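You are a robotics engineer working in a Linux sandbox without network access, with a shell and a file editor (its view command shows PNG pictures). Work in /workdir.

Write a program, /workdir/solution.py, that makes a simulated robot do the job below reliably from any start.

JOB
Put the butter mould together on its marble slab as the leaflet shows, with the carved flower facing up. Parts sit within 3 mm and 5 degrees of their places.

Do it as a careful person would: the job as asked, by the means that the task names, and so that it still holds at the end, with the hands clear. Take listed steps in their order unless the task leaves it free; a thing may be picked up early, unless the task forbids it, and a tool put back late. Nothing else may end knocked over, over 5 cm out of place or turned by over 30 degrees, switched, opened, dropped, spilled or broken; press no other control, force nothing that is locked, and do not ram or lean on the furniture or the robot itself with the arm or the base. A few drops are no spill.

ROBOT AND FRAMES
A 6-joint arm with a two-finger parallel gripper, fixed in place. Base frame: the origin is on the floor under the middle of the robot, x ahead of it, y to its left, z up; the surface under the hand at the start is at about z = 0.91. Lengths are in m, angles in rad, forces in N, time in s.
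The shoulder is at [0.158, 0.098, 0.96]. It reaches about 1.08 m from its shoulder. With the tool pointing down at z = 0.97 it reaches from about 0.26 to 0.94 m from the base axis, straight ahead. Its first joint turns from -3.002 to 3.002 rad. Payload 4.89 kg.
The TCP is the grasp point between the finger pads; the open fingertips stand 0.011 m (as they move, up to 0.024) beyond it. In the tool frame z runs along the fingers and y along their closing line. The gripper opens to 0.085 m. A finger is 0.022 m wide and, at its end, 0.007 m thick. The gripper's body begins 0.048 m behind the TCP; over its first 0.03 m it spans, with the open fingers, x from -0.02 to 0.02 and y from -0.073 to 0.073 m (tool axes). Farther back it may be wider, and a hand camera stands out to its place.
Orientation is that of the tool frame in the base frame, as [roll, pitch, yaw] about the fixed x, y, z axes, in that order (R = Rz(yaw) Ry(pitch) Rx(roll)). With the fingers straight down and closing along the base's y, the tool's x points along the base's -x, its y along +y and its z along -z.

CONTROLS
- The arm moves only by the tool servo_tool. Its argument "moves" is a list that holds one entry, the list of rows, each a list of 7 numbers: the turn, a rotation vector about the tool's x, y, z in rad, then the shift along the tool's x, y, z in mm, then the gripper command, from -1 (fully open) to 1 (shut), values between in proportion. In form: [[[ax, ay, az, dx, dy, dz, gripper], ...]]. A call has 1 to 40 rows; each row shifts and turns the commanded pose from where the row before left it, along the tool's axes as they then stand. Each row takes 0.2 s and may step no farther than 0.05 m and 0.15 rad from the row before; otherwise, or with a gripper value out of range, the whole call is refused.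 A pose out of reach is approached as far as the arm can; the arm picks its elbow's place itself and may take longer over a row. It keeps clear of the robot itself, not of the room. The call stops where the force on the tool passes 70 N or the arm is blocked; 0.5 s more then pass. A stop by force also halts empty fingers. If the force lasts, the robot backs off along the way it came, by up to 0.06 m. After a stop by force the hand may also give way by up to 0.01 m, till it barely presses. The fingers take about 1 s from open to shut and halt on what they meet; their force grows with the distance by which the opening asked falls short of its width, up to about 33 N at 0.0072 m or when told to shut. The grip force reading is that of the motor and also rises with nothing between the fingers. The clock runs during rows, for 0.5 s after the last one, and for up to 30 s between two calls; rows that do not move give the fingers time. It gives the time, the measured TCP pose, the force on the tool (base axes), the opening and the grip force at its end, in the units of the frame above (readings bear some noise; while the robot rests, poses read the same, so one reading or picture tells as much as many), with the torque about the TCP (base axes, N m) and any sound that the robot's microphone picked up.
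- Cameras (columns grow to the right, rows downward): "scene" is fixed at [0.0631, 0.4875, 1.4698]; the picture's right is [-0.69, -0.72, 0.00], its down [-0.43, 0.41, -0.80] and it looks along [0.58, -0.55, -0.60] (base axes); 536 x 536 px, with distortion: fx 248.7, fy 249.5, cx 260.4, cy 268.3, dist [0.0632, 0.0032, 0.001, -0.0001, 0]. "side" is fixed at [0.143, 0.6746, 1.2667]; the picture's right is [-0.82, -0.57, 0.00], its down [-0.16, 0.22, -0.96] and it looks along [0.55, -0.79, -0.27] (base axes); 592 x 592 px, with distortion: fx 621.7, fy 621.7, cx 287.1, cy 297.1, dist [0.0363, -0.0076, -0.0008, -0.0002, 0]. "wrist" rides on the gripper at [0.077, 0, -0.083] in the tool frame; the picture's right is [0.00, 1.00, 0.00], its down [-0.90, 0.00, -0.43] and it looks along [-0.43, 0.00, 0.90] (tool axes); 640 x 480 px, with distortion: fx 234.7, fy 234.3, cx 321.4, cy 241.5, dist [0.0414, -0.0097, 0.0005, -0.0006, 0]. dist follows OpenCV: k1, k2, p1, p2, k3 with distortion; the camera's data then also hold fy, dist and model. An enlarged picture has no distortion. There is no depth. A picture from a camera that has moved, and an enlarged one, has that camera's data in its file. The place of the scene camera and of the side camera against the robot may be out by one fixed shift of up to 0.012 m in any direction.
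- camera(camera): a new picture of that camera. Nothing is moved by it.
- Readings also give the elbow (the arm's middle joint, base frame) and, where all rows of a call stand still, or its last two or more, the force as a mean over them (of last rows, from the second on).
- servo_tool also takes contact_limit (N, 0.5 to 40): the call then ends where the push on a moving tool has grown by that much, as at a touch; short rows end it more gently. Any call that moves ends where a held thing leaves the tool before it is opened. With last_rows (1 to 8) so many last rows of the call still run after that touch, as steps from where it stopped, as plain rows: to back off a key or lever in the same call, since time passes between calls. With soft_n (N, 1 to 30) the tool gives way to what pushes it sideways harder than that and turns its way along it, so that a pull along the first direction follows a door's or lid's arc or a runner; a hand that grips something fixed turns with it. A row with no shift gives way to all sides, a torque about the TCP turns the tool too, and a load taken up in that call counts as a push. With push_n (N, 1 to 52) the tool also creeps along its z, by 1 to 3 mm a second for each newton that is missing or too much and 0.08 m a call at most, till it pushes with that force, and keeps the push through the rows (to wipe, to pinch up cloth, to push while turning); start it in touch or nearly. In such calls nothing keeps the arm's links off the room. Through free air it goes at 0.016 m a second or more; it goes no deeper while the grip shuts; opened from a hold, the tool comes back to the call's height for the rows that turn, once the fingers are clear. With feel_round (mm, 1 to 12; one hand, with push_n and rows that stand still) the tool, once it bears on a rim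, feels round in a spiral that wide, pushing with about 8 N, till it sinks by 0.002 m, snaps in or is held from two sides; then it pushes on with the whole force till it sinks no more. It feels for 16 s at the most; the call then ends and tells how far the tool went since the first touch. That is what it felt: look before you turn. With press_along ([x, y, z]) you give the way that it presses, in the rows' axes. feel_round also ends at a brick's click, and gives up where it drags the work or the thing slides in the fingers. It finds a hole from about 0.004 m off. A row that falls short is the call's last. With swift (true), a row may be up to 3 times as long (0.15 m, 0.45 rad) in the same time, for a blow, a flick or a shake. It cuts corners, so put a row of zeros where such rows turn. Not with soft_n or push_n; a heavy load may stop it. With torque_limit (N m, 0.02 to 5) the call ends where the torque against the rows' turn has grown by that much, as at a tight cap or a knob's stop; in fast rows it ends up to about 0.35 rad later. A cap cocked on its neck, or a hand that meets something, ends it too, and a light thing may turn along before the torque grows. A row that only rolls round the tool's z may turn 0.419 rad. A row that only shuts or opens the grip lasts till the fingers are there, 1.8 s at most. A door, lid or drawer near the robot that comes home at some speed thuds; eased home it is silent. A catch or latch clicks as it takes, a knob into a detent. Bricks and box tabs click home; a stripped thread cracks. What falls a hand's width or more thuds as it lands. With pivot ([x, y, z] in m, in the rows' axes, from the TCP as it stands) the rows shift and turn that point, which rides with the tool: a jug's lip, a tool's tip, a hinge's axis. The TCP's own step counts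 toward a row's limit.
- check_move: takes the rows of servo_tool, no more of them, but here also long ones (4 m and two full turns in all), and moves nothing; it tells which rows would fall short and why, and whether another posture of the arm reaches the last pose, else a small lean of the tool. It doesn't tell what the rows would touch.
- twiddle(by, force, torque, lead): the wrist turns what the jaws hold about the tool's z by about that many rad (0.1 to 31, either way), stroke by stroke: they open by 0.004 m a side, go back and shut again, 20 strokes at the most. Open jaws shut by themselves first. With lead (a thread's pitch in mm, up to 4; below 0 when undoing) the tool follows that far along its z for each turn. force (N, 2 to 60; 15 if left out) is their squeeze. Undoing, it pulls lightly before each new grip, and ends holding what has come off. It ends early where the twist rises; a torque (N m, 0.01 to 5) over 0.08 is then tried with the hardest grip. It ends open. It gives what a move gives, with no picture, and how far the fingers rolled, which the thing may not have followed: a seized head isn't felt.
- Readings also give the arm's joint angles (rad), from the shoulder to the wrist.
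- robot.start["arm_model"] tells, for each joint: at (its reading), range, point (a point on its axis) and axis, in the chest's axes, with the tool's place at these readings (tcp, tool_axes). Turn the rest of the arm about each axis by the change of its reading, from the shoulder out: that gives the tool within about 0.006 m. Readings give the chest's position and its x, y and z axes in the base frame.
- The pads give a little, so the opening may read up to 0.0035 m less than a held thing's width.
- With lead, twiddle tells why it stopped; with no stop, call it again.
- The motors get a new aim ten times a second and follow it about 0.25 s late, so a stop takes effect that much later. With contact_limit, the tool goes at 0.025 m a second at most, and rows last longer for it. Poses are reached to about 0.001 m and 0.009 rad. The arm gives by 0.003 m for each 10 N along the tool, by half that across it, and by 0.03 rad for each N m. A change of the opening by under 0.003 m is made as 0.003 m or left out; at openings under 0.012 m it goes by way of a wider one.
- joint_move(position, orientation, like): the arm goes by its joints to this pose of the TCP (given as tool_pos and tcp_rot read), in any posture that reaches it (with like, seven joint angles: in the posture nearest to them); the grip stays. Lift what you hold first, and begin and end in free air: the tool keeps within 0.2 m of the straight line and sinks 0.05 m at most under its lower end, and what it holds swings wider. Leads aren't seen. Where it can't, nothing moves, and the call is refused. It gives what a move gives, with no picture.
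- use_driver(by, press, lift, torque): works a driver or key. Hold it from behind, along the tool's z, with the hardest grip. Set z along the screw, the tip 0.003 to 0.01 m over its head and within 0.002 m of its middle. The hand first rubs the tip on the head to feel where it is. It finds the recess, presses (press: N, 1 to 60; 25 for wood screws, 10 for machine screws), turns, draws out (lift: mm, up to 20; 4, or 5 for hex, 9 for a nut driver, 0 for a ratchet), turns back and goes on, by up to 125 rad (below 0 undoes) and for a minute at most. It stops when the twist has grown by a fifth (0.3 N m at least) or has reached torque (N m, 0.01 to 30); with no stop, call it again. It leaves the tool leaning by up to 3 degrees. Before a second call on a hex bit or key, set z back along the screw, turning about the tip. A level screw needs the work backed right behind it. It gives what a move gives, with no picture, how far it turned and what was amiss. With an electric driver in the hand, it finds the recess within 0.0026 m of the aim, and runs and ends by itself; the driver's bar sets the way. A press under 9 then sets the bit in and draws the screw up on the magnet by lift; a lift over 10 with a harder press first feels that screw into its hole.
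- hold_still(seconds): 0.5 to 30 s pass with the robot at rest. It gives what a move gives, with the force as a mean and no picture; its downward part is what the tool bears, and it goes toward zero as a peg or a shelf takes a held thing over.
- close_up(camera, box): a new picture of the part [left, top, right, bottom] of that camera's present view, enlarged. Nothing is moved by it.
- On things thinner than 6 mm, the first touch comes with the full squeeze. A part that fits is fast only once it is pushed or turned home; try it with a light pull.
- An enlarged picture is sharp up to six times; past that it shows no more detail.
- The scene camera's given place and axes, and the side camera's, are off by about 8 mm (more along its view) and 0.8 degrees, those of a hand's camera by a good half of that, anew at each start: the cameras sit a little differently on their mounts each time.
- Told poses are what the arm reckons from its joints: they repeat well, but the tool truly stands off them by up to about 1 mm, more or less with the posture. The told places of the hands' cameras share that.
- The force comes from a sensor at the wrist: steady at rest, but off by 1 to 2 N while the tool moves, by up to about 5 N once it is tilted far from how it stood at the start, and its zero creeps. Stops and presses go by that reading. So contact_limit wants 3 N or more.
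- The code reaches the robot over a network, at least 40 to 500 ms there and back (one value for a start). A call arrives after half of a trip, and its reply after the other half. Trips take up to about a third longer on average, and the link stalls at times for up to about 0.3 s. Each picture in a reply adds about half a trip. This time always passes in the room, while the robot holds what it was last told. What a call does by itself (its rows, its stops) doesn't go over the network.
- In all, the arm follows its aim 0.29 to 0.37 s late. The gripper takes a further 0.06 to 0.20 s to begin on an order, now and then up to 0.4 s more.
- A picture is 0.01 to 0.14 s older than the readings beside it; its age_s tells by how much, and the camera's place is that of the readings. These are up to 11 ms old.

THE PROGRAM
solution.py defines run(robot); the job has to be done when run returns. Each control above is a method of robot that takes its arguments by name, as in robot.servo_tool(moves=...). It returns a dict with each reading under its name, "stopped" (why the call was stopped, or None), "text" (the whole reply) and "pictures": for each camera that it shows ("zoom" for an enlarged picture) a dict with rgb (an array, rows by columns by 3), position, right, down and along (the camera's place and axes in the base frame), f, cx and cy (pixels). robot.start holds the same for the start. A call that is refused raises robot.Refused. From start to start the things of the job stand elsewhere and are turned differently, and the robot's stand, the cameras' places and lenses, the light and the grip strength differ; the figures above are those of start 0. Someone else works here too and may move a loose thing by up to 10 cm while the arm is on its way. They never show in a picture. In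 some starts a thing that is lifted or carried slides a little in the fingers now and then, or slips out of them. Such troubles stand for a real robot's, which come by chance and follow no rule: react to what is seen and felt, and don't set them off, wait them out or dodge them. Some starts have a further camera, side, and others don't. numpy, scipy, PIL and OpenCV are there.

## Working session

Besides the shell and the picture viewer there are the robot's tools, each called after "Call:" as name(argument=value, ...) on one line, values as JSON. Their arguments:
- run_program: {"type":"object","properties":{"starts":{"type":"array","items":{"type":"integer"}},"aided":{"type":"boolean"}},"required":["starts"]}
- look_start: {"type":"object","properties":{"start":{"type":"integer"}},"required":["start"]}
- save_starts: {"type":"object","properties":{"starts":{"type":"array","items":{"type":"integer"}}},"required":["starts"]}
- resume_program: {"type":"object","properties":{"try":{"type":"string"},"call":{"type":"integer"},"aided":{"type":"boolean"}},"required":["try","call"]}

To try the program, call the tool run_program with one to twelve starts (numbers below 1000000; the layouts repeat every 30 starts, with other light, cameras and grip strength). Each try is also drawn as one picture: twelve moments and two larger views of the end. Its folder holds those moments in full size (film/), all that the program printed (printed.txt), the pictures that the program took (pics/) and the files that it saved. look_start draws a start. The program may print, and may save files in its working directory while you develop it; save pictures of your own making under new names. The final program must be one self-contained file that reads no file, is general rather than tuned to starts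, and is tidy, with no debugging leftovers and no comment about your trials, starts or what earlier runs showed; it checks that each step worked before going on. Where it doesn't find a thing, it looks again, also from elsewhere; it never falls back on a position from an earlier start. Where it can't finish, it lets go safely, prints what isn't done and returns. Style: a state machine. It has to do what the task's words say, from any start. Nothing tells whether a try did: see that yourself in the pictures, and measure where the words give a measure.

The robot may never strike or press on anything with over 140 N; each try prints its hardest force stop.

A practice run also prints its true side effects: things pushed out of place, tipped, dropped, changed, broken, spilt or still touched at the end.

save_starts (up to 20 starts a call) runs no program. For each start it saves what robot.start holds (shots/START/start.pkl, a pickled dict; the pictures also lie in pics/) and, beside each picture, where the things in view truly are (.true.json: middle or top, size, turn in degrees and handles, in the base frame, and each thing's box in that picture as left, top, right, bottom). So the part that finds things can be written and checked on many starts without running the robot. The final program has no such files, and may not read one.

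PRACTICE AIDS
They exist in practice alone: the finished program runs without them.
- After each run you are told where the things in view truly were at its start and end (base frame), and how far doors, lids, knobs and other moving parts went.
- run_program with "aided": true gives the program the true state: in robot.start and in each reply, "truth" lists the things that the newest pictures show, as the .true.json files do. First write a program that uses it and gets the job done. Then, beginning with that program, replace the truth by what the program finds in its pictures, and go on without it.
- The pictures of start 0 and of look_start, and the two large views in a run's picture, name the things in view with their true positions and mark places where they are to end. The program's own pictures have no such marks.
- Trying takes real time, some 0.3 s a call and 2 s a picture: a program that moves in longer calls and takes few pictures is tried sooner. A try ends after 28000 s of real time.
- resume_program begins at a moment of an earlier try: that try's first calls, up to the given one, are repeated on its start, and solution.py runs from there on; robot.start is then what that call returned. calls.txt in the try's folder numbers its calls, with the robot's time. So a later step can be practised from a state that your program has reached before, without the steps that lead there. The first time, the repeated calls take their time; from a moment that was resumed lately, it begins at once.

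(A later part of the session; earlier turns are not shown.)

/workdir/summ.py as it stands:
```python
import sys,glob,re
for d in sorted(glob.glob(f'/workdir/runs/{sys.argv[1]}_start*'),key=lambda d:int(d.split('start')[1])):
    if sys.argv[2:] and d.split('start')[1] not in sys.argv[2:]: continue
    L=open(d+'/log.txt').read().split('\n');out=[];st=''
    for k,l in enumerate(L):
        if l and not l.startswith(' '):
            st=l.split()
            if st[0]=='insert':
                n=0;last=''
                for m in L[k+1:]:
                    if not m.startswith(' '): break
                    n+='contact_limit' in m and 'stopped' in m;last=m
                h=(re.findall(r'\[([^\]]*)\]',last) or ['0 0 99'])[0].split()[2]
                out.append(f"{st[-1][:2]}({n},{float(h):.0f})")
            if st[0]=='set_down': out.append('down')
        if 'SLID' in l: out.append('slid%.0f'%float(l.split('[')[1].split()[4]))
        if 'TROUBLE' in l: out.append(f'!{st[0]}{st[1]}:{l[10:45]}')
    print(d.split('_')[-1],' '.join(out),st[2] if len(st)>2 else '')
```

Call:
run_program(starts=[2,3,6,8,9,10,11,12], aided=true)

```text
start 2: the program ran to its end; ended at 770 s after 288 calls; force stops 0; side effects: none; picture: runs/017_start2/film.png
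truly, at the start (base frame, m): marble slab middle [0.53, -0.27, 0.928], turned -84.0 degrees; long mould wall middle [0.603, -0.109, 0.943], turned 17.0 degrees; short mould wall middle [0.795, 0.005, 0.953], turned -89.0 degrees; long mould wall middle [0.793, -0.101, 0.953], turned -176.0 degrees; short mould wall middle [0.797, -0.055, 0.953], turned -89.0 degrees; carved flower block middle [0.53, 0.265, 0.929], turned -80.0 degrees; mould collar middle [0.497, 0.063, 0.925], turned -21.0 degrees; butter presser middle [0.61, 0.28, 0.962], turned -80.0 degrees; butter print board middle [0.587, 0.177, 0.915], turned -80.0 degrees
truly, at the end (base frame, m): marble slab middle [0.53, -0.27, 0.928], turned -84.0 degrees; long mould wall middle [0.495, -0.273, 0.959], turned -84.0 degrees; short mould wall middle [0.536, -0.324, 0.959], turned -84.0 degrees; long mould wall middle [0.565, -0.266, 0.959], turned 96.0 degrees; short mould wall middle [0.525, -0.215, 0.959], turned 96.0 degrees; carved flower block middle [0.531, -0.27, 0.947], turned -84.0 degrees; mould collar middle [0.53, -0.269, 0.984], turned -84.0 degrees; butter presser middle [0.531, -0.27, 0.998], turned -84.0 degrees; bread bin lid middle [0.81, -0.41, 1.119], turned 90.0 degrees; bread bin middle [0.81, -0.41, 1.002], turned 90.0 degrees; dog treat middle [0.589, -0.614, 0.928], turned -90.0 degrees; dog treat middle [0.537, -0.641, 0.928], turned -90.0 degrees
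truly, parts that move: spice carousel turntable turns from 0 (shut) to 360 (open) degrees: 0 at the start, 0 to 0 on the way, 0 at the end; toaster lever slides from 0 (shut) to 76 (open) mm: -0 at the start, -0 to -0 on the way, -0 at the end; toaster browning dial turns from 0 (shut) to 250 (open) degrees: 100 at the start, 100 to 100 on the way, 100 at the end
insert: the part does not go in
troubles 1 cpu 43

start 3: the program ran to its end; ended at 807 s after 291 calls; force stops 0; side effects: none; picture: runs/017_start3/film.png
truly, at the start (base frame, m): marble slab middle [0.451, -0.185, 0.928], turned 11.0 degrees; long mould wall middle [0.641, -0.128, 0.951], turned 15.0 degrees; short mould wall middle [0.737, -0.025, 0.953], turned -94.0 degrees; long mould wall middle [0.612, -0.28, 0.924], turned 148.0 degrees; short mould wall middle [0.733, -0.085, 0.953], turned -94.0 degrees; carved flower block middle [0.45, 0.19, 0.929], turned -90.0 degrees; mould collar middle [0.459, 0.02, 0.928], turned 143.0 degrees; butter presser middle [0.532, 0.191, 0.962], turned -90.0 degrees; butter print board middle [0.491, 0.093, 0.915], turned -90.0 degrees
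truly, at the end (base frame, m): marble slab middle [0.451, -0.185, 0.928], turned 11.0 degrees; long mould wall middle [0.458, -0.219, 0.959], turned 11.0 degrees; short mould wall middle [0.397, -0.196, 0.959], turned 11.0 degrees; long mould wall middle [0.444, -0.151, 0.959], turned -169.0 degrees; short mould wall middle [0.505, -0.174, 0.959], turned -169.0 degrees; carved flower block middle [0.45, -0.185, 0.947], turned 11.0 degrees; mould collar middle [0.451, -0.185, 0.984], turned 11.0 degrees; butter presser middle [0.452, -0.185, 0.998], turned -169.0 degrees; butter print board middle [0.491, 0.093, 0.915], turned -90.0 degrees
truly, parts that move: spice carousel turntable turns from 0 (shut) to 360 (open) degrees: 0 at the start, 0 to 0 on the way, 0 at the end; toaster cancel button slides from 0 (shut) to 2 (open) mm: -0 at the start, -0 to -0 on the way, -0 at the end
take: the fingers did not close on the part as planned
troubles 1 cpu 70

start 6: the program did not end by itself; ended at 28284 s after 12359 calls; force stops 0; side effects: bm collar is still touched; picture: runs/017_start6/film.png
truly, at the start (base frame, m): marble slab middle [0.593, -0.377, 0.928], turned 23.0 degrees; long mould wall middle [0.619, -0.197, 0.943], turned -2.0 degrees; short mould wall middle [0.905, -0.04, 0.953], turned -90.0 degrees; long mould wall middle [0.765, -0.168, 0.943], turned -101.0 degrees; short mould wall middle [0.905, -0.1, 0.953], turned -90.0 degrees; carved flower block middle [0.542, 0.207, 0.929], turned -76.0 degrees; mould collar middle [0.61, 0.026, 0.928], turned 11.0 degrees; butter presser middle [0.622, 0.227, 0.962], turned -76.0 degrees; butter print board middle [0.606, 0.123, 0.915], turned -76.0 degrees
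truly, at the end (base frame, m): marble slab middle [0.593, -0.377, 0.928], turned 23.0 degrees; long mould wall middle [0.579, -0.345, 0.959], turned -157.0 degrees; short mould wall middle [0.542, -0.398, 0.959], turned -157.0 degrees; long mould wall middle [0.606, -0.409, 0.959], turned 23.0 degrees; short mould wall middle [0.643, -0.355, 0.959], turned 23.0 degrees; carved flower block middle [0.593, -0.377, 0.947], turned 23.0 degrees; mould collar middle [0.441, -0.041, 0.942], turned 0.0 degrees; butter presser middle [0.622, 0.227, 0.962], turned -76.0 degrees; butter print board middle [0.606, 0.123, 0.915], turned -76.0 degrees
truly, parts that move: spice carousel turntable turns from 0 (shut) to 360 (open) degrees: 0 at the start, 0 to 0 on the way, 0 at the end; toaster cancel button slides from 0 (shut) to 2 (open) mm: -0 at the start, -0 to -0 on the way, -0 at the end

start 8: the program ran to its end; ended at 1145 s after 443 calls; force stops 0; side effects: none; picture: runs/017_start8/film.png
truly, at the start (base frame, m): marble slab middle [0.498, -0.18, 0.928], turned -145.0 degrees; long mould wall middle [0.725, 0.052, 0.952], turned 178.0 degrees; short mould wall middle [0.802, 0.015, 0.953], turned -94.0 degrees; long mould wall middle [0.778, -0.163, 0.953], turned -97.0 degrees; short mould wall middle [0.798, -0.044, 0.953], turned -94.0 degrees; carved flower block middle [0.445, 0.259, 0.929], turned -75.0 degrees; mould collar middle [0.459, 0.128, 0.928], turned -176.0 degrees; butter presser middle [0.525, 0.28, 0.962], turned -75.0 degrees; butter print board middle [0.51, 0.175, 0.915], turned -75.0 degrees
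truly, at the end (base frame, m): marble slab middle [0.498, -0.18, 0.928], turned -145.0 degrees; long mould wall middle [0.517, -0.208, 0.959], turned 35.0 degrees; short mould wall middle [0.542, -0.148, 0.959], turned 35.0 degrees; long mould wall middle [0.478, -0.152, 0.959], turned -145.0 degrees; short mould wall middle [0.453, -0.212, 0.959], turned -145.0 degrees; carved flower block middle [0.498, -0.18, 0.947], turned -145.0 degrees; mould collar middle [0.498, -0.18, 0.984], turned -145.0 degrees; butter presser middle [0.498, -0.18, 0.998], turned -144.0 degrees
truly, parts that move: spice carousel turntable turns from 0 (shut) to 360 (open) degrees: 0 at the start, 0 to 0 on the way, 0 at the end; toaster lever slides from 0 (shut) to 76 (open) mm: -0 at the start, -0 to -0 on the way, -0 at the end; toaster browning dial turns from 0 (shut) to 250 (open) degrees: 100 at the start, 100 to 100 on the way, 100 at the end
take: the part has slipped out of the fingers
take: the part has slipped out of the fingers
take: the fingers did not close on the part as planned
take: the fingers did not close on the part as planned
take: the fingers did not close on the part as planned
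take: the fingers did not close on the part as planned
take: the fingers did not close on the part as planned
take: the fingers did not close on the part as planned
troubles 8 cpu 134

start 9: the program ran to its end; ended at 753 s after 262 calls; force stops 0; side effects: none; picture: runs/017_start9/film.png
truly, at the start (base frame, m): marble slab middle [0.553, -0.082, 0.928], turned 103.0 degrees; long mould wall middle [0.868, -0.11, 0.953], turned -90.0 degrees; short mould wall middle [0.905, 0.06, 0.953], turned -90.0 degrees; long mould wall middle [0.746, -0.123, 0.943], turned 122.0 degrees; short mould wall middle [0.905, 0.0, 0.953], turned -90.0 degrees; carved flower block middle [0.511, 0.3, 0.929], turned -84.0 degrees; mould collar middle [0.516, 0.156, 0.928], turned 171.0 degrees; butter presser middle [0.593, 0.308, 0.962], turned -84.0 degrees; butter print board middle [0.561, 0.207, 0.915], turned -84.0 degrees
truly, at the end (base frame, m): marble slab middle [0.553, -0.082, 0.928], turned 103.0 degrees; long mould wall middle [0.587, -0.074, 0.959], turned 103.0 degrees; short mould wall middle [0.565, -0.135, 0.959], turned -77.0 degrees; long mould wall middle [0.519, -0.089, 0.959], turned -77.0 degrees; short mould wall middle [0.54, -0.028, 0.959], turned 103.0 degrees; carved flower block middle [0.554, -0.082, 0.947], turned -77.0 degrees; mould collar middle [0.553, -0.08, 0.984], turned 103.0 degrees; butter presser middle [0.553, -0.082, 0.998], turned -77.0 degrees
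truly, parts that move: spice carousel turntable turns from 0 (shut) to 360 (open) degrees: 0 at the start, 0 to 0 on the way, 0 at the end
take: the part has slipped out of the fingers
plan: no grip leaves room for the hand
troubles 2 cpu 77

start 10: the program ran to its end; ended at 509 s after 202 calls; force stops 0; side effects: none; picture: runs/017_start10/film.png
truly, at the start (base frame, m): marble slab middle [0.503, -0.24, 0.928], turned 12.0 degrees; long mould wall middle [0.822, -0.124, 0.953], turned 90.0 degrees; short mould wall middle [0.855, 0.06, 0.953], turned -90.0 degrees; long mould wall middle [0.668, -0.037, 0.943], turned 137.0 degrees; short mould wall middle [0.855, 0.0, 0.953], turned -90.0 degrees; carved flower block middle [0.511, 0.293, 0.929], turned -87.0 degrees; mould collar middle [0.43, 0.073, 0.924], turned 163.0 degrees; butter presser middle [0.593, 0.297, 0.962], turned -87.0 degrees; butter print board middle [0.557, 0.199, 0.915], turned -87.0 degrees; spice jar middle [0.891, 0.21, 0.983], turned -90.0 degrees; spice jar middle [0.911, 0.162, 0.983], turned -45.0 degrees
truly, at the end (base frame, m): marble slab middle [0.503, -0.24, 0.928], turned 12.0 degrees; long mould wall middle [0.51, -0.274, 0.959], turned 12.0 degrees; short mould wall middle [0.449, -0.251, 0.959], turned -167.0 degrees; long mould wall middle [0.496, -0.206, 0.959], turned -168.0 degrees; short mould wall middle [0.557, -0.227, 0.959], turned 12.0 degrees; carved flower block middle [0.503, -0.24, 0.947], turned -168.0 degrees; mould collar middle [0.503, -0.24, 0.984], turned -167.0 degrees; butter presser middle [0.503, -0.24, 0.998], turned -168.0 degrees; dog treat middle [0.587, -0.591, 0.928], turned -90.0 degrees; dog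 treat middle [0.639, -0.564, 0.928], turned -90.0 degrees; dog treat middle [0.587, -0.645, 0.928], turned -90.0 degrees; dog treat middle [0.639, -0.618, 0.928], turned -90.0 degrees; bread bin lid middle [0.86, -0.36, 1.119], turned 90.0 degrees; dog treat middle [0.691, -0.591, 0.928], turned -90.0 degrees; yellow cone middle [0.753, -0.561, 0.945], turned -90.0 degrees
truly, parts that move: spice carousel turntable turns from 0 (shut) to 360 (open) degrees: 0 at the start, 0 to 0 on the way, 0 at the end
troubles 0 cpu 40

start 11: the program ran to its end; ended at 647 s after 239 calls; force stops 0; side effects: none; picture: runs/017_start11/film.png
truly, at the start (base frame, m): marble slab middle [0.613, -0.306, 0.928], turned 124.0 degrees; long mould wall middle [0.775, 0.008, 0.943], turned 97.0 degrees; short mould wall middle [0.905, 0.01, 0.953], turned -90.0 degrees; long mould wall middle [0.769, -0.195, 0.92], turned -47.0 degrees; short mould wall middle [0.905, -0.05, 0.953], turned -90.0 degrees; carved flower block middle [0.538, 0.258, 0.929], turned -68.0 degrees; mould collar middle [0.591, 0.15, 0.928], turned 22.0 degrees; butter presser middle [0.614, 0.288, 0.962], turned -68.0 degrees
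truly, at the end (base frame, m): marble slab middle [0.613, -0.306, 0.928], turned 124.0 degrees; long mould wall middle [0.643, -0.287, 0.959], turned 124.0 degrees; short mould wall middle [0.645, -0.352, 0.959], turned -56.0 degrees; long mould wall middle [0.585, -0.326, 0.959], turned -56.0 degrees; short mould wall middle [0.583, -0.261, 0.959], turned 124.0 degrees; carved flower block middle [0.614, -0.306, 0.947], turned -56.0 degrees; mould collar middle [0.613, -0.307, 0.984], turned 124.0 degrees; butter presser middle [0.614, -0.306, 0.998], turned -56.0 degrees; bread bin lid middle [0.91, -0.41, 1.119], turned 90.0 degrees; bread bin middle [0.91, -0.41, 1.002], turned 90.0 degrees; yellow cone middle [0.803, -0.611, 0.945], turned -90.0 degrees; butter wall board middle [0.905, -0.1, 0.921], turned -90.0 degrees; dog treat middle [0.689, -0.614, 0.928], turned -90.0 degrees; dog treat middle [0.741, -0.641, 0.928], turned -90.0 degrees; dog treat middle [0.637, -0.641, 0.928], turned -90.0 degrees; dog treat middle [0.689, -0.668, 0.928], turned -90.0 degrees
truly, parts that move: spice carousel turntable turns from 0 (shut) to 360 (open) degrees: 0 at the start, 0 to 0 on the way, 0 at the end
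troubles 0 cpu 45

start 12: the program ran to its end; ended at 658 s after 238 calls; force stops 0; side effects: none; picture: runs/017_start12/film.png
truly, at the start (base frame, m): marble slab middle [0.611, -0.224, 0.928], turned 34.0 degrees; long mould wall middle [0.811, -0.171, 0.943], turned 152.0 degrees; short mould wall middle [0.938, 0.063, 0.953], turned -89.0 degrees; long mould wall middle [0.934, 0.031, 0.953], turned -179.0 degrees; short mould wall middle [0.939, 0.003, 0.953], turned -89.0 degrees; carved flower block middle [0.671, 0.29, 0.929], turned -81.0 degrees; mould collar middle [0.689, 0.001, 0.923], turned -24.0 degrees; butter presser middle [0.752, 0.302, 0.962], turned -81.0 degrees
truly, at the end (base frame, m): marble slab middle [0.611, -0.224, 0.928], turned 34.0 degrees; long mould wall middle [0.591, -0.195, 0.959], turned -145.0 degrees; short mould wall middle [0.565, -0.255, 0.959], turned -145.0 degrees; long mould wall middle [0.631, -0.253, 0.959], turned 34.0 degrees; short mould wall middle [0.656, -0.192, 0.959], turned 35.0 degrees; carved flower block middle [0.611, -0.224, 0.947], turned -146.0 degrees; mould collar middle [0.61, -0.224, 0.984], turned 35.0 degrees; butter presser middle [0.611, -0.224, 0.998], turned -146.0 degrees
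truly, parts that move: spice carousel turntable turns from 0 (shut) to 360 (open) degrees: 0 at the start, 0 to 0 on the way, 0 at the end
carry: the slab is no longer where it was seen
troubles 1 cpu 46
```

```bash
cd /workdir && python3 summ.py 017 2 3 8 9 10 11 12 | cut -c1-700; ls -la runs/017_start6/log.txt; grep -n "COLLAR" runs/017_start6/log.txt | head -3; awk '/^inspect.*COLLAR/{f=1} f{print; n++} n>70{exit}' runs/017_start6/log.txt | cut -c1-170; grep -c "^take" runs/017_start6/log.txt; tail -12 runs/017_start6/log.txt | cut -c1-170; du -sh runs/017_start6; df -h /workdir | tail -1
```

```text
start2 BL(5,1) LO(1,1) slid-2 LO(7,0) SH(1,1) SH(18,99) !insert#162:the part does not go in down slid0 SH(1,2) CO(0,10) PR(0,-0) t767
start3 BL(0,1) !take#58:the fingers did not close on the pa down down down LO(1,0) LO(2,1) SH(1,-0) SH(2,0) CO(0,10) PR(1,1) t804
start8 slid-2 BL(0,1) LO(1,1) slid4 LO(4,0) !take#109:the part has slipped out of the fin !take#138:the part has slipped out of the fin !take#166:the fingers did not close on the pa !take#193:the fingers did not close on the pa !take#221:the fingers did not close on the pa SH(1,-0) !take#271:the fingers did not close on the pa !take#298:the fingers did not close on the pa down SH(1,-1) CO(0,10) !take#395:the fingers did not close on the pa PR(1,1) t1142
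start9 BL(0,1) !take#55:the part has slipped out of the fin slid4 LO(4,0) !plan#116:no grip leaves room for the hand LO(1,1) SH(1,-0) SH(0,-1) CO(0,9) PR(1,-0) t749
start10 BL(1,0) LO(1,-0) LO(1,1) SH(1,-0) SH(1,-0) CO(0,10) PR(0,-1) t507
start11 BL(1,1) down down LO(1,1) LO(1,1) SH(1,0) slid0 SH(0,2) CO(0,11) PR(0,-0) t644
start12 BL(1,1) LO(2,0) LO(4,0) !carry#118:the slab is no longer where it was  down slid4 slid-2 slid-0 SH(1,1) slid0 SH(0,2) slid-2 CO(0,10) PR(1,1) t655
-rw-r--r-- 1 agent agent 977480 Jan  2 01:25 runs/017_start6/log.txt
2:   found [('SLAB', [592.0, -378.0, 928.0], [0.0, 0.0, 1.0]), ('COLLAR', [610.0, 25.0, 928.0], [0.0, 0.0, 1.0]), ('BLOCK', [543.0, 206.0, 929.0], [0.0, 0.0, 1.0]), ('PRESSER', [622.0, 227.0, 962.0], [0.0, 0.0, 1.0]), ('LONG_WALL', [618.0, -198.0, 943.0], [0.0, 0.0, 1.0]), ('LONG_WALL', [765.0, -170.0, 943.0], [0.0, 0.0, 1.0]), ('SHORT_WALL', [905.0, -102.0, 953.0], [0.0, 0.0, 1.0]), ('SHORT_WALL', [905.0, -43.0, 953.0], [0.0, 0.0, 1.0])]
142:inspect #160 t423 COLLAR
145:plan #165 t441 COLLAR
inspect #160 t423 COLLAR
    identify 0.97 [-0.36 -0.3   1.41  0.    0.   -0.3 ]
   pose [609.91  24.83 929.22] [0. 0. 1.] tilt 0.0
plan #165 t441 COLLAR
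   grip [   0.    45.    32.5    0.    -0.  -180. ] 28 -> [440. -40. 910.   0.   0.   0.]
take #165 t441 COLLAR
    #166 t446 9  [  1.07  -0.55 -79.88   0.09  -0.23  -0.02] F [0.8 0.4 0.1] M [-0.05  0.12  0.01] w27.5 
    fit #167 COLLAR 0.97 [-0.08  0.23 -0.9   0.1  -0.05 -0.  ]
    #168 t452 22 {'contact_limit': 5} [ 0.86 -0.33 -0.7  -0.01 -0.27 -0.13] F [0.5 1.1 0.4] M [-0.16  0.07  0.01] w27.5 
    #169 t454 5  [ 0.86 -0.33 -0.6  -0.01 -0.27 -0.02] F [0.7 1.4 0.4] M [-0.2   0.15  0.02] w12.0 
    #170 t456 5   F [ 0.2  1.3 -0.9] M [-0.15  0.04 -0.03] w12.0 
    #171 t458 5   F [ 0.1  0.7 -1.4] M [-0.06  0.03 -0.01] w12.0 
set_down #171 t458 COLLAR
    #172 t461 11  [ 0.63 -0.15 39.13 -0.09 -0.46 -0.  ] F [ 0.2  0.8 -1. ] M [-0.07  0.04  0.  ] w12.0 
    fit #173 COLLAR 0.96 [-0.02 -0.15 -0.05  0.07 -0.04 -0.15]
    #174 t463 5  [-0.39  0.3  15.22 -0.19  0.02 -0.15] F [ 0.8  1.  -0.4] M [-0.13  0.11  0.02] w12.0 
    #175 t467 23 {'contact_limit': 3} [-0.49  0.1   0.62 -0.19  0.02 -0.15] F [0.3 1.2 0.7] M [-0.11  0.04  0.03] w12.0 stopped in row 17: the force on the tool changed b
release #175 t467 COLLAR
inspect #178 t473 COLLAR
    identify 0.89 [ 0.55 -1.19 -0.43  0.19 -0.02 -0.08]
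   pose [440.06 -41.09 918.19] [0. 0. 1.] tilt 0.0
plan #182 t480 COLLAR
   grip [   0.    45.    32.5    0.    -0.  -180. ] 28 -> [440. -40. 910.   0.   0.   0.]
take #182 t480 COLLAR
    #183 t486 18  [ -0.14   0.11 -79.91  -0.21  -0.29   0.06] F [0.3 0.5 0.3] M [-0.08  0.04  0.01] w28.0 
    fit #184 COLLAR 0.91 [-0.68  0.27 -0.06  0.05 -0.02  0.01]
    #185 t492 22 {'contact_limit': 5} [ 0.96 -0.55  0.77  0.15  0.1   0.07] F [0.4 0.7 0.5] M [-0.09  0.08  0.01] w28.0 
    #186 t494 5  [ 0.86 -0.55  0.77  0.15  0.1   0.07] F [0.6 0.5 0.7] M [-0.05  0.07 -0.01] w12.0 
    #187 t496 5   F [ 0.6  0.9 -0.8] M [-0.09  0.1   0.01] w12.0 
    #188 t498 5   F [ 0.4  0.1 -1.1] M [ 0.02  0.08 -0.01] w12.0 
set_down #188 t498 COLLAR
    #189 t500 4  [-0.01  0.09 40.26 -0.38  0.04  0.17] F [-0.3  0.1 -0.5] M [-0.01 -0.02  0.02] w12.0 
    fit #190 COLLAR 0.96 [-0.22 -0.18  0.31 -0.09 -0.04 -0.18]
    #191 t502 5  [ 0.33 -0.56 15.14 -0.06 -0.29 -0.01] F [0.3 0.8 0.4] M [-0.09  0.06  0.02] w12.0 
    #192 t506 23 {'contact_limit': 3} [ 0.46 -0.56  0.74 -0.06 -0.17 -0.01] F [0.6 0.7 0.1] M [-0.06  0.11  0.01] w12.0 stopped in row 17: the force on the tool changed b
release #192 t506 COLLAR
inspect #195 t512 COLLAR
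    identify 0.97 [ 0.34 -1.23 -0.39  0.06  0.17 -0.03]
   pose [440.81 -41.79 918.35] [0. 0. 1.] tilt 0.0
plan #199 t519 COLLAR
   grip [   0.    45.    32.5    0.    -0.  -180. ] 28 -> [440. -40. 910.   0.   0.   0.]
take #199 t519 COLLAR
    #200 t525 18  [  0.36   0.11 -80.45   0.09   0.11  -0.15] F [ 0.9  0.2 -0.1] M [-0.03  0.12  0.02] w28.0 
    fit #201 COLLAR 0.90 [-0.61  0.57 -0.05  0.06 -0.01 -0.  ]
    #202 t530 22 {'contact_limit': 5} [ 0.98 -0.86 -0.24  0.03  0.1  -0.15] F [0.4 0.4 0. ] M [-0.06  0.07  0.  ] w28.0 
    #203 t533 5  [ 0.88 -0.86 -0.34  0.03  0.1  -0.04] F [0.4 0.6 0.4] M [0.07 0.05 0.  ] w12.0 
    #204 t535 5   F [ 0.4  0.9 -1.3] M [-0.13  0.07 -0.01] w12.0 
    #205 t537 5   F [ 0.1  0.6 -0.7] M [-0.06  0.01  0.  ] w12.0 
set_down #205 t537 COLLAR
    #206 t538 4  [-0.13 -0.25 39.77  0.09  0.01  0.11] F [ 0.3  0.5 -0.4] M [-0.05  0.06  0.01] w12.0 
    fit #207 COLLAR 0.96 [-0.28 -0.16  0.01  0.04  0.   -0.19]
    #208 t541 5  [ 0.19  0.29 15.08  0.13  0.02 -0.07] F [ 0.3  0.5 -0.5] M [-0.06  0.06  0.01] w12.0 
    #209 t545 23 {'contact_limit': 3} [ 0.35  0.42  0.38  0.01 -0.1  -0.07] F [-0.2  1.   0.4] M [-0.18 -0.02  0.  ] w12.0 stopped in row 18: the force on the tool change
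release #209 t545 COLLAR
inspect #212 t551 COLLAR
    identify 0.81 [-0.37 -1.35 -0.26 -0.01  0.1  -0.11]
    identify 0.80 [ 0.  0.  0.  0.  0. -0.]
   pose [439.99 -40.93 918.11] [0. 0. 1.] tilt 0.0
plan #216 t557 COLLAR
   grip [   0.    45.    32.5    0.    -0.  -180. ] 28 -> [440. -40. 910.   0.   0.   0.]
take #216 t557 COLLAR
    #217 t564 18  [ -0.23  -0.03 -80.29  -0.21  -0.11  -0.01] F [ 0.   0.2 -0.1] M [-0.04  0.02  0.02] w28.0 
    fit #218 COLLAR 0.90 [ 0.25  0.56 -0.    0.04 -0.   -0.  ]
    #219 t569 21 {'contact_limit': 5} [-0.09 -0.49 -0.26 -0.25 -0.12 -0.02] F [0.3 0.9 0.3] M [-0.14  0.05  0.03] w28.0 
    #220 t571 5  [-0.19 -0.49 -0.16  0.28 -0.12 -0.02] F [0.1 0.5 0.2] M [-0.02  0.    0.04] w12.0 
    #221 t573 5   F [ 0.3  0.6 -1.1] M [-0.05  0.06  0.01] w12.0 
    #222 t575 5   F [ 0.2  0.9 -0.7] M [-0.11  0.03 -0.02] w12.0 
set_down #222 t575 COLLAR
    #223 t577 4  [ 0.18 -0.48 39.53  0.03 -0.29 -0.23] F [ 0.4  0.6 -0.8] M [-0.06  0.07  0.01] w12.0 
    fit #224 COLLAR 0.96 [-0.08 -0.25  0.44 -0.16 -0.1  -0.15]
    #225 t579 5  [ 0.15  0.43 15.23 -0.2   0.25  0.14] F [-0.2  0.8 -0.5] M [-0.07 -0.02  0.02] w12.0 
723
release #12347 t28256 COLLAR
inspect #12350 t28261 COLLAR
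    identify 0.96 [ 0.27 -1.2  -0.13 -0.01  0.12 -0.18]
   pose [440.93 -41.27 918.31] [0. 0. 1.] tilt 0.0
plan #12354 t28268 COLLAR
   grip [   0.    45.    32.5    0.    -0.  -180. ] 28 -> [440. -40. 910.   0.   0.   0.]
take #12354 t28268 COLLAR
    #12355 t28275 18  [ -0.09   0.33 -79.4    0.21  -0.17  -0.03] F [-2.   3.   0.4] M [-0.37 -0.26 -0.07] w28.0 
    fit #12356 COLLAR 0.90 [-0.32  0.37 -0.15  0.07 -0.03 -0.  ]
    #12357 t28280 21 {'contact_limit': 5} [ 0.45  0.17  0.11  0.13 -0.21 -0.03] F [-1.7  3.4  1.1] M [-0.42 -0.2  -0.07] w28.0 
    #12358 t28282 5  [ 0.45  0.17  0.11  0.13 -0.15 -0.03] F [-2.   3.5  1.1] M [-0.44  0.04 -0.08] w12.0 
    #12359 t28284 5   F [-1.8  3.5 -0.2] M [-0.41 -0.22 -0.09] w12.0 
1.5G	runs/017_start6
/dev/vda        252G  7.1G   75G   9% /
```

```bash
cd /workdir && ls runs/017_start6 | grep -v jpg; ls runs/017_start6/pics | head -30 | tr '\n' ' '; sed -n 128,143p runs/017_start6/log.txt | cut -c1-150; cd runs/017_start6 && find . -name 'fit_[0-9][0-9][0-9][0-9]*' -delete; find . -name 'fit_[2-9]*' -delete; find pics -name '[0-9][0-9][0-9][0-9]*' -delete; du -sh .; cd /workdir; grep -n "def run" -A18 src/g_job.py | head -24
```

```text
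calls.txt
film
film.png
log.txt
pics
printed.txt
solution.py
000_scene.json 000_scene.png 000_side.json 000_side.png 000_wrist.json 000_wrist.png 005_wrist.json 005_wrist.png 008_wrist.json 008_wrist.png 010_wrist.json 010_wrist.png 013_wrist.json 013_wrist.png 016_wrist.json 016_wrist.png 018_wrist.json 018_wrist.png 021_wrist.json 021_wrist.png 023_wrist.json 023_wrist.png 026_zoom.json 026_zoom.png 029_zoom.json 029_zoom.png 031_zoom.json 031_zoom.png 034_zoom.json 034_zoom.png carry #144 t379 SHORT_WALL
    fit #147 SHORT_WALL 0.88 [-0.21 -0.17  0.    0.04  0.04 -0.1 ]
    fit #148 SLAB 0.97 [-0.66  0.38 -0.26  0.11  0.02 -0.01]
    fit #150 SHORT_WALL 0.89 [-0.09  0.06 -0.01  0.05  0.03 -0.05]
    fit #151 SLAB 0.97 [-0.01  0.14  0.08  0.07 -0.01 -0.02]
insert #151 t395 SHORT_WALL
    #152 t405 40 {'contact_limit': 4} [-0.38  0.44 30.72  0.12 -0.07  0.26] F [-0.5  0.5  0.3] M [-0.08 -0.07  0.02] w10.0 
    #153 t411 28 {'contact_limit': 4} [-0.13  0.48  0.52  0.12  0.04  0.26] F [-0.3  0.4  0.5] M [-0.09 -0.03  0.03] w10.0 stopped in row 28: the forc
release #153 t411 SHORT_WALL
check #156 t417 SHORT_WALL
    fit #160 SLAB 0.78 [-0.34 -0.15  0.25 -0.02 -0.02  0.05]
    fit #160 SHORT_WALL 0.89 [-0.22  0.85  0.45  0.25 -0.01  0.12]
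   result [-0.22  0.85  0.45  0.25 -0.01  0.12] True
choose #160 t423 
inspect #160 t423 COLLAR
    identify 0.97 [-0.36 -0.3   1.41  0.    0.   -0.3 ]
113M	.
81:    def run(self):
82-        state = self.survey
83-        while state:
84-            try:
85-                state = state()
86-            except (Trouble, self.arm.robot.Refused) as trouble:
87-                print(f"{state.__name__}: {trouble}")
88-                self.troubles += 1
89-                self.arm.aim = self.arm.pose
90-                if state in (self.let_go, self.finish):
91-                    break
92-                state = self.recover if self.troubles < self.MOST_TROUBLES else self.let_go
93-        for place in self.open_places():
94-            print(f"Not done: the {place.name} is not in its place.")
95-
96-    # ---- helpers
97-
98-    def open_places(self):
99-        return [place for place in PLACES if not any(part.place is place for part in self.parts)]
--
417:def run(robot):
418-    Job(robot).run()
```

```bash
cd /workdir && awk '/^inspect #10[0-9]/{f=1} f{print; n++} n>135{exit}' runs/017_start8/log.txt | cut -c1-260 | grep -v "^choose\|^recover\|^plan\|^survey"
```

```text
inspect #105 t262 SHORT_WALL
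    identify 0.67 [-30.43   1.24  31.09   2.77  89.15  -2.27]
    identify 0.67 [ 0.  0. -0.  0.  0.  0.]
   pose [798.48 -44.63 951.56] [0. 0. 1.] tilt 0.0
   grip [   0.     0.    68.5    0.    -0.  -180. ] 26 -> short wall
take #109 t271 SHORT_WALL
    #110 t280 39  [  0.52   0.59 -79.74   0.09  -0.11  -0.05] F [ 0.5 -0.4 -0.5] M [ 0.06  0.07 -0.01] w26.4 
    fit #111 SHORT_WALL 0.89 [ 0.42 -1.46  0.01 -0.02  0.01 -0.02]
    #112 t285 21 {'contact_limit': 5} [-0.08  0.68 -0.03  0.11 -0.11  0.05] F [-0.2  0.1  0. ] M [-0.04 -0.03 -0.01] w26.4 
    #113 t287 5  [-0.08  0.68  0.07 -0.35  0.12 -0.47] F [-0.  -0.4  0. ] M [ 0.03  0.05 -0.02] w10.1 
    #114 t289 5   F [-0.2  0.1 -0.9] M [-0.02 -0.03 -0.01] w10.1 
    #115 t291 5   F [-0.2 -0.7  0.1] M [ 0.1  -0.01 -0.01] w0.0 stopped in row 5: the held thing left the tool; the commande
  TROUBLE the part has slipped out of the fingers
    #116 t293 3   F [-0.1 -0.6  0.2] M [ 0.1  -0.02 -0.01] w25.9 
   found [('SLAB', [499.0, -180.0, 927.0], [0.0, 0.0, 1.0]), ('COLLAR', [459.0, 130.0, 927.0], [0.0, 0.0, 1.0]), ('PRESSER', [526.0, 281.0, 962.0], [0.0, 0.0, 1.0]), ('SHORT_WALL', [799.0, -45.0, 952.0], [0.0, 0.0, 1.0]), ('SHORT_WALL', [802.0, 14.0, 953.0], [
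inspect #134 t329 SHORT_WALL
    identify 0.71 [-1.74 -4.83  0.74 -5.05  1.18 -0.75]
    identify 0.71 [ 0.  0. -0. -0. -0.  0.]
   pose [800.17 -43.35 952.44] [0. 0. 1.] tilt 0.0
   grip [   0.     0.    68.5    0.    -0.  -180. ] 26 -> short wall
take #138 t346 SHORT_WALL
    #139 t355 39  [  0.21   0.53 -80.27   0.21   0.17   0.19] F [-0.1 -0.2 -0.1] M [0.02 0.01 0.01] w26.4 
    fit #140 SHORT_WALL 0.89 [ 0.98 -1.26 -0.01 -0.05  0.01 -0.01]
    #141 t360 21 {'contact_limit': 5} [-0.42  0.21 -0.38  0.08 -0.16  0.18] F [-0.1 -0.7 -0.2] M [ 0.1   0.   -0.01] w26.4 
    #142 t363 5  [-0.42  0.21 -0.28  0.07 -0.21 -0.28] F [-0.1 -0.6  0. ] M [ 0.06 -0.03  0.01] w10.1 
    #143 t364 5   F [-0.5  0.  -0.5] M [-0.01 -0.06  0.  ] w10.1 
    #144 t366 5   F [-0.3 -0.3 -0.6] M [ 0.05 -0.03 -0.03] w0.0 stopped in row 5: the held thing left the tool; the commande
  TROUBLE the part has slipped out of the fingers
    #145 t368 3   F [-0.3 -0.2 -0.5] M [ 0.04 -0.05 -0.01] w25.9 
   found [('SLAB', [499.0, -180.0, 927.0], [0.0, 0.0, 1.0]), ('COLLAR', [460.0, 129.0, 928.0], [0.0, 0.0, 1.0]), ('PRESSER', [526.0, 281.0, 962.0], [0.0, 0.0, 1.0]), ('SHORT_WALL', [802.0, 14.0, 952.0], [0.0, 0.0, 1.0]), ('SHORT_WALL', [799.0, -73.0, 936.0], [
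inspect #161 t399 SHORT_WALL
    identify 0.96 [-0.29  0.15 -0.   -0.    0.21 -0.  ]
   pose [799.01 -72.62 936.23] [-0. -1. -0.] tilt 0.0
   grip [   5.5   -20.61   33.     -0.   -127.28  127.28] 84 -> [ 680.    193.    915.     -0.   -127.28  127.28]
take #166 t427 SHORT_WALL
    #167 t436 33  [  0.21  -0.34 -79.97  -0.09   0.11  -0.26] F [-0.5 -0.3 -0.3] M [ 0.03 -0.08 -0.01] w85.2 
    fit #168 SHORT_WALL 0.93 [-0.81  0.07 -1.3  -0.    0.05 -0.02]
    #169 t441 21 {'contact_limit': 5} [ 0.1  -0.63  0.16 -0.09  0.21  0.21] F [-0.8 -0.5  0.3] M [ 0.07 -0.11  0.02] w85.2 
    #170 t444 5  [-0.23 -0.09 -6.44 -0.09  0.1  -0.02] F [-1.  -0.3  8.4] M [ 0.07 -0.06 -0.01] w0.0 stopped in row 1: the held thing left the tool; the commande
  TROUBLE the fingers did not close on the part as planned
    #171 t446 3   F [-0.6 -0.5  0.2] M [ 0.08 -0.11  0.  ] w84.5 
   found [('SLAB', [499.0, -180.0, 927.0], [0.0, 0.0, 1.0]), ('COLLAR', [460.0, 129.0, 928.0], [0.0, 0.0, 1.0]), ('PRESSER', [526.0, 281.0, 962.0], [0.0, 0.0, 1.0]), ('SHORT_WALL', [803.0, 17.0, 952.0], [0.0, 0.0, 1.0]), ('SHORT_WALL', [804.0, -55.0, 935.0], [
inspect #189 t481 SHORT_WALL
    identify 0.79 [-1.05 -0.69  0.68 -0.   -0.18 -0.  ]
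    identify 0.79 [ 0.  0.  0.  0. -0.  0.]
   pose [804.64 -55.38 935.95] [-0. -1. -0.] tilt 0.0
   grip [  0.   -21.88  41.    69.28 -69.28  69.28] 79 -> [ 680.    193.    915.     -0.   -127.28  127.28]
take #193 t500 SHORT_WALL
    #194 t505 17  [ -0.76   1.22 -80.47   0.03   0.    -0.04] F [0.1 0.4 0. ] M [-0.06  0.   -0.02] w79.7 
    fit #195 SHORT_WALL 0.93 [ 0.75 -0.12 -1.23  0.02  0.   -0.01]
    #196 t510 21 {'contact_limit': 5} [-1.89  0.66  0.07 -0.03  0.02  0.07] F [-0.2 -0.3  0. ] M [ 0.03 -0.03 -0.03] w79.7 
    #197 t517 5  [-1.88  0.86 -6.83 -0.33  0.14 -0.04] F [-1.6  0.4 11.9] M [ 0.05 -0.02 -0.03] w0.0 
  TROUBLE the fingers did not close on the part as planned
    #198 t520 3   F [-0.1  0.4  0.1] M [-0.04  0.02 -0.04] w78.7 
   found [('SLAB', [499.0, -180.0, 927.0], [0.0, 0.0, 1.0]), ('COLLAR', [459.0, 130.0, 928.0], [0.0, 0.0, 1.0]), ('PRESSER', [526.0, 281.0, 962.0], [0.0, 0.0, 1.0]), ('SHORT_WALL', [837.0, -57.0, 930.0], [-0.0, -1.0, -0.0]), ('SHORT_WALL', [934.0, -168.0, 931.
inspect #217 t563 SHORT_WALL
    identify 0.76 [-0.56 -1.2   0.91 -0.36 -0.03 -0.9 ]
    identify 0.75 [ 0.01 -0.01  0.   -0.02 -0.   -0.01]
   pose [837.82 -57.6  931.1 ] [-0. -1. -0.] tilt 14.6
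   grip [   5.5   -20.61   33.     -0.   -127.28  127.28] 84 -> [ 680.    193.    915.     -0.   -127.28  127.28]
take #221 t581 SHORT_WALL
    #222 t590 39  [ 19.71   0.05 -77.09  -0.21  -0.12   0.09] F [ 0.4  0.1 -0.4] M [-0.02  0.08  0.01] w84.7 
    fit #223 SHORT_WALL 0.93 [ 0.44  0.08 -1.18 -0.01  0.02 -0.04]
    #224 t596 21 {'contact_limit': 5} [ 0.25 -0.37 -0.07 -0.05  0.24  0.18] F [ 0.  -0.2 -0.1] M [ 0.02 -0.02 -0.02] w84.7 
    #225 t598 5  [ 0.49 -1.03 -8.69 -0.29 -0.33 -0.04] F [ 0.6 -1.1  5.3] M [ 0.09  0.19 -0.03] w19.7 stopped in row 1: the held thing left the tool; the commande
  TROUBLE the fingers did not close on the part as planned
    #226 t600 3   F [0.  0.  0.4] M [-0.02 -0.05 -0.03] w84.0 
   found [('SLAB', [499.0, -180.0, 927.0], [0.0, 0.0, 1.0]), ('COLLAR', [460.0, 129.0, 928.0], [0.0, 0.0, 1.0]), ('PRESSER', [526.0, 281.0, 961.0], [0.0, 0.0, 1.0]), ('SHORT_WALL', [840.0, -22.0, 932.0], [-0.0, -1.0, -0.0]), ('SHORT_WALL', [803.0, 17.0, 952.0]
inspect #242 t633 SHORT_WALL
    identify 0.68 [ 0.66  3.49 -0.01  3.9  -0.24  0.12]
    identify 0.68 [ 0.    0.14 -0.    0.13 -0.    0.01]
   pose [803.13  18.63 952.  ] [0. 0. 1.] tilt 3.4
   grip [ -6.34   0.    70.51  -0.   -15.    -0.  ] 26 -> short wall
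take #246 t650 SHORT_WALL
    #247 t659 39  [-19.71  -4.74 -77.55  -0.03   0.23   0.22] F [-0.6 -0.4 -0.3] M [ 0.06 -0.06  0.01] w26.4 
    fit #248 SHORT_WALL 0.92 [-0.6   1.44  0.1   0.03  0.   -0.03]
    #249 t664 21 {'contact_limit': 5} [-0.42 -0.07 -0.02 -0.11  0.15 -0.2 ] F [-0.6 -0.8 -0.2] M [ 0.08 -0.05  0.03] w26.4 
    #250 t666 5  [-0.43 -0.27 -0.01 -0.05  0.21 -0.21] F [-0.6 -0.9  0.1] M [-0.01 -0.02 -0.01] w10.1 
    #251 t668 5   F [-0.1 -0.1 -0.4] M [ 0.    0.03 -0.02] w10.1 
    #252 t670 5   F [-0.3 -0.7 -0.8] M [ 0.08 -0.04  0.03] w10.1 
carry #252 t670 SHORT_WALL
    fit #254 SHORT_WALL 0.89 [ 0.45  0.12  0.23 -0.   -0.04 -0.13]
    fit #255 SLAB 0.96 [-1.16  1.83 -0.    0.19  0.02  0.05]
    fit #257 SHORT_WALL 0.88 [-0.01 -0.06  0.05 -0.02 -0.02 -0.04]
    fit #258 SLAB 0.95 [ 0.05 -0.    0.2   0.12  0.07  0.  ]
insert #258 t679 SHORT_WALL
    #259 t689 40 {'contact_limit': 4} [ 0.6   0.45 28.9  -0.23  0.3   0.17] F [-1.   0.2  0.4] M [-0.05 -0.12 -0.01] w10.1 
    #260 t695 28 {'contact_limit': 4} [ 1.18 -0.08 -0.09 -0.35  0.19  0.14] F [-1.6 -0.7  1.4] M [ 0.04 -0.19  0.02] w10.1 stopped in row 26: the force on the tool changed by as much 
release #260 t695 SHORT_WALL
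check #263 t700 SHORT_WALL
    fit #267 SLAB 0.78 [-0.48 -0.13 -0.02 -0.03  0.01 -0.04]
    fit #267 SHORT_WALL 0.87 [ 0.04  0.47 -0.09 -0.31 -0.04  0.07]
   result [ 0.04  0.47 -0.09 -0.31 -0.04  0.07] True
inspect #267 t706 SHORT_WALL
    identify 0.81 [-0.76  0.15 -0.55  0.06 -0.2   0.38]
    identify 0.82 [ 0.01  0.02  0.    0.02 -0.01  0.03]
   pose [839.14 -22.84 931.71] [-0. -1. -0.] tilt 14.4
   grip [  5.5  -20.61  33.    90.     0.     0.  ] 75 -> [680. 147. 915. -90.   0.   0.]
take #271 t714 SHORT_WALL
    #272 t723 39  [ 33.58  -0.62 -72.63  -0.27  -0.03   0.08] F [-0.2 -0.7  0.6] M [ 0.1  -0.04 -0.05] w74.9 
    fit #273 SHORT_WALL 0.93 [ 1.32 -0.17  1.    0.   -0.01  0.07]
    #274 t728 22 {'contact_limit': 5} [-0.6   0.13 -0.96 -0.27 -0.1   0.09] F [ 0.6 -0.4  0. ] M [ 0.07  0.07 -0.01] w74.9 
    #275 t730 5  [-0.57 -0.85 -7.77 -0.55 -0.21 -0.36] F [ 0.9 -0.4  4.4] M [ 0.   -0.01 -0.03] w22.8 stopped in row 1: the held thing left the tool; the commande
  TROUBLE the fingers did not close on the part as planned
    #276 t733 3   F [ 0.1 -0.3  0.8] M [ 0.06  0.01 -0.02] w74.9 
   found [('SLAB', [497.0, -179.0, 928.0], [0.0, 0.0, 1.0]), ('COLLAR', [460.0, 129.0, 928.0], [0.0, 0.0, 1.0]), ('PRESSER', [526.0, 281.0, 962.0], [0.0, 0.0, 1.0]), ('SHORT_WALL', [842.0, 18.0, 931.0], [-0.0, -1.0, -0.0])]
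inspect #294 t769 SHORT_WALL
    identify 0.75 [-0.57 -0.99  0.95  0.11  0.11 -0.71]
    identify 0.71 [ 0.02 -0.02  0.   -0.01  0.03  0.16]
   pose [842.87  17.02 931.73] [-0. -1. -0.] tilt 14.7
```

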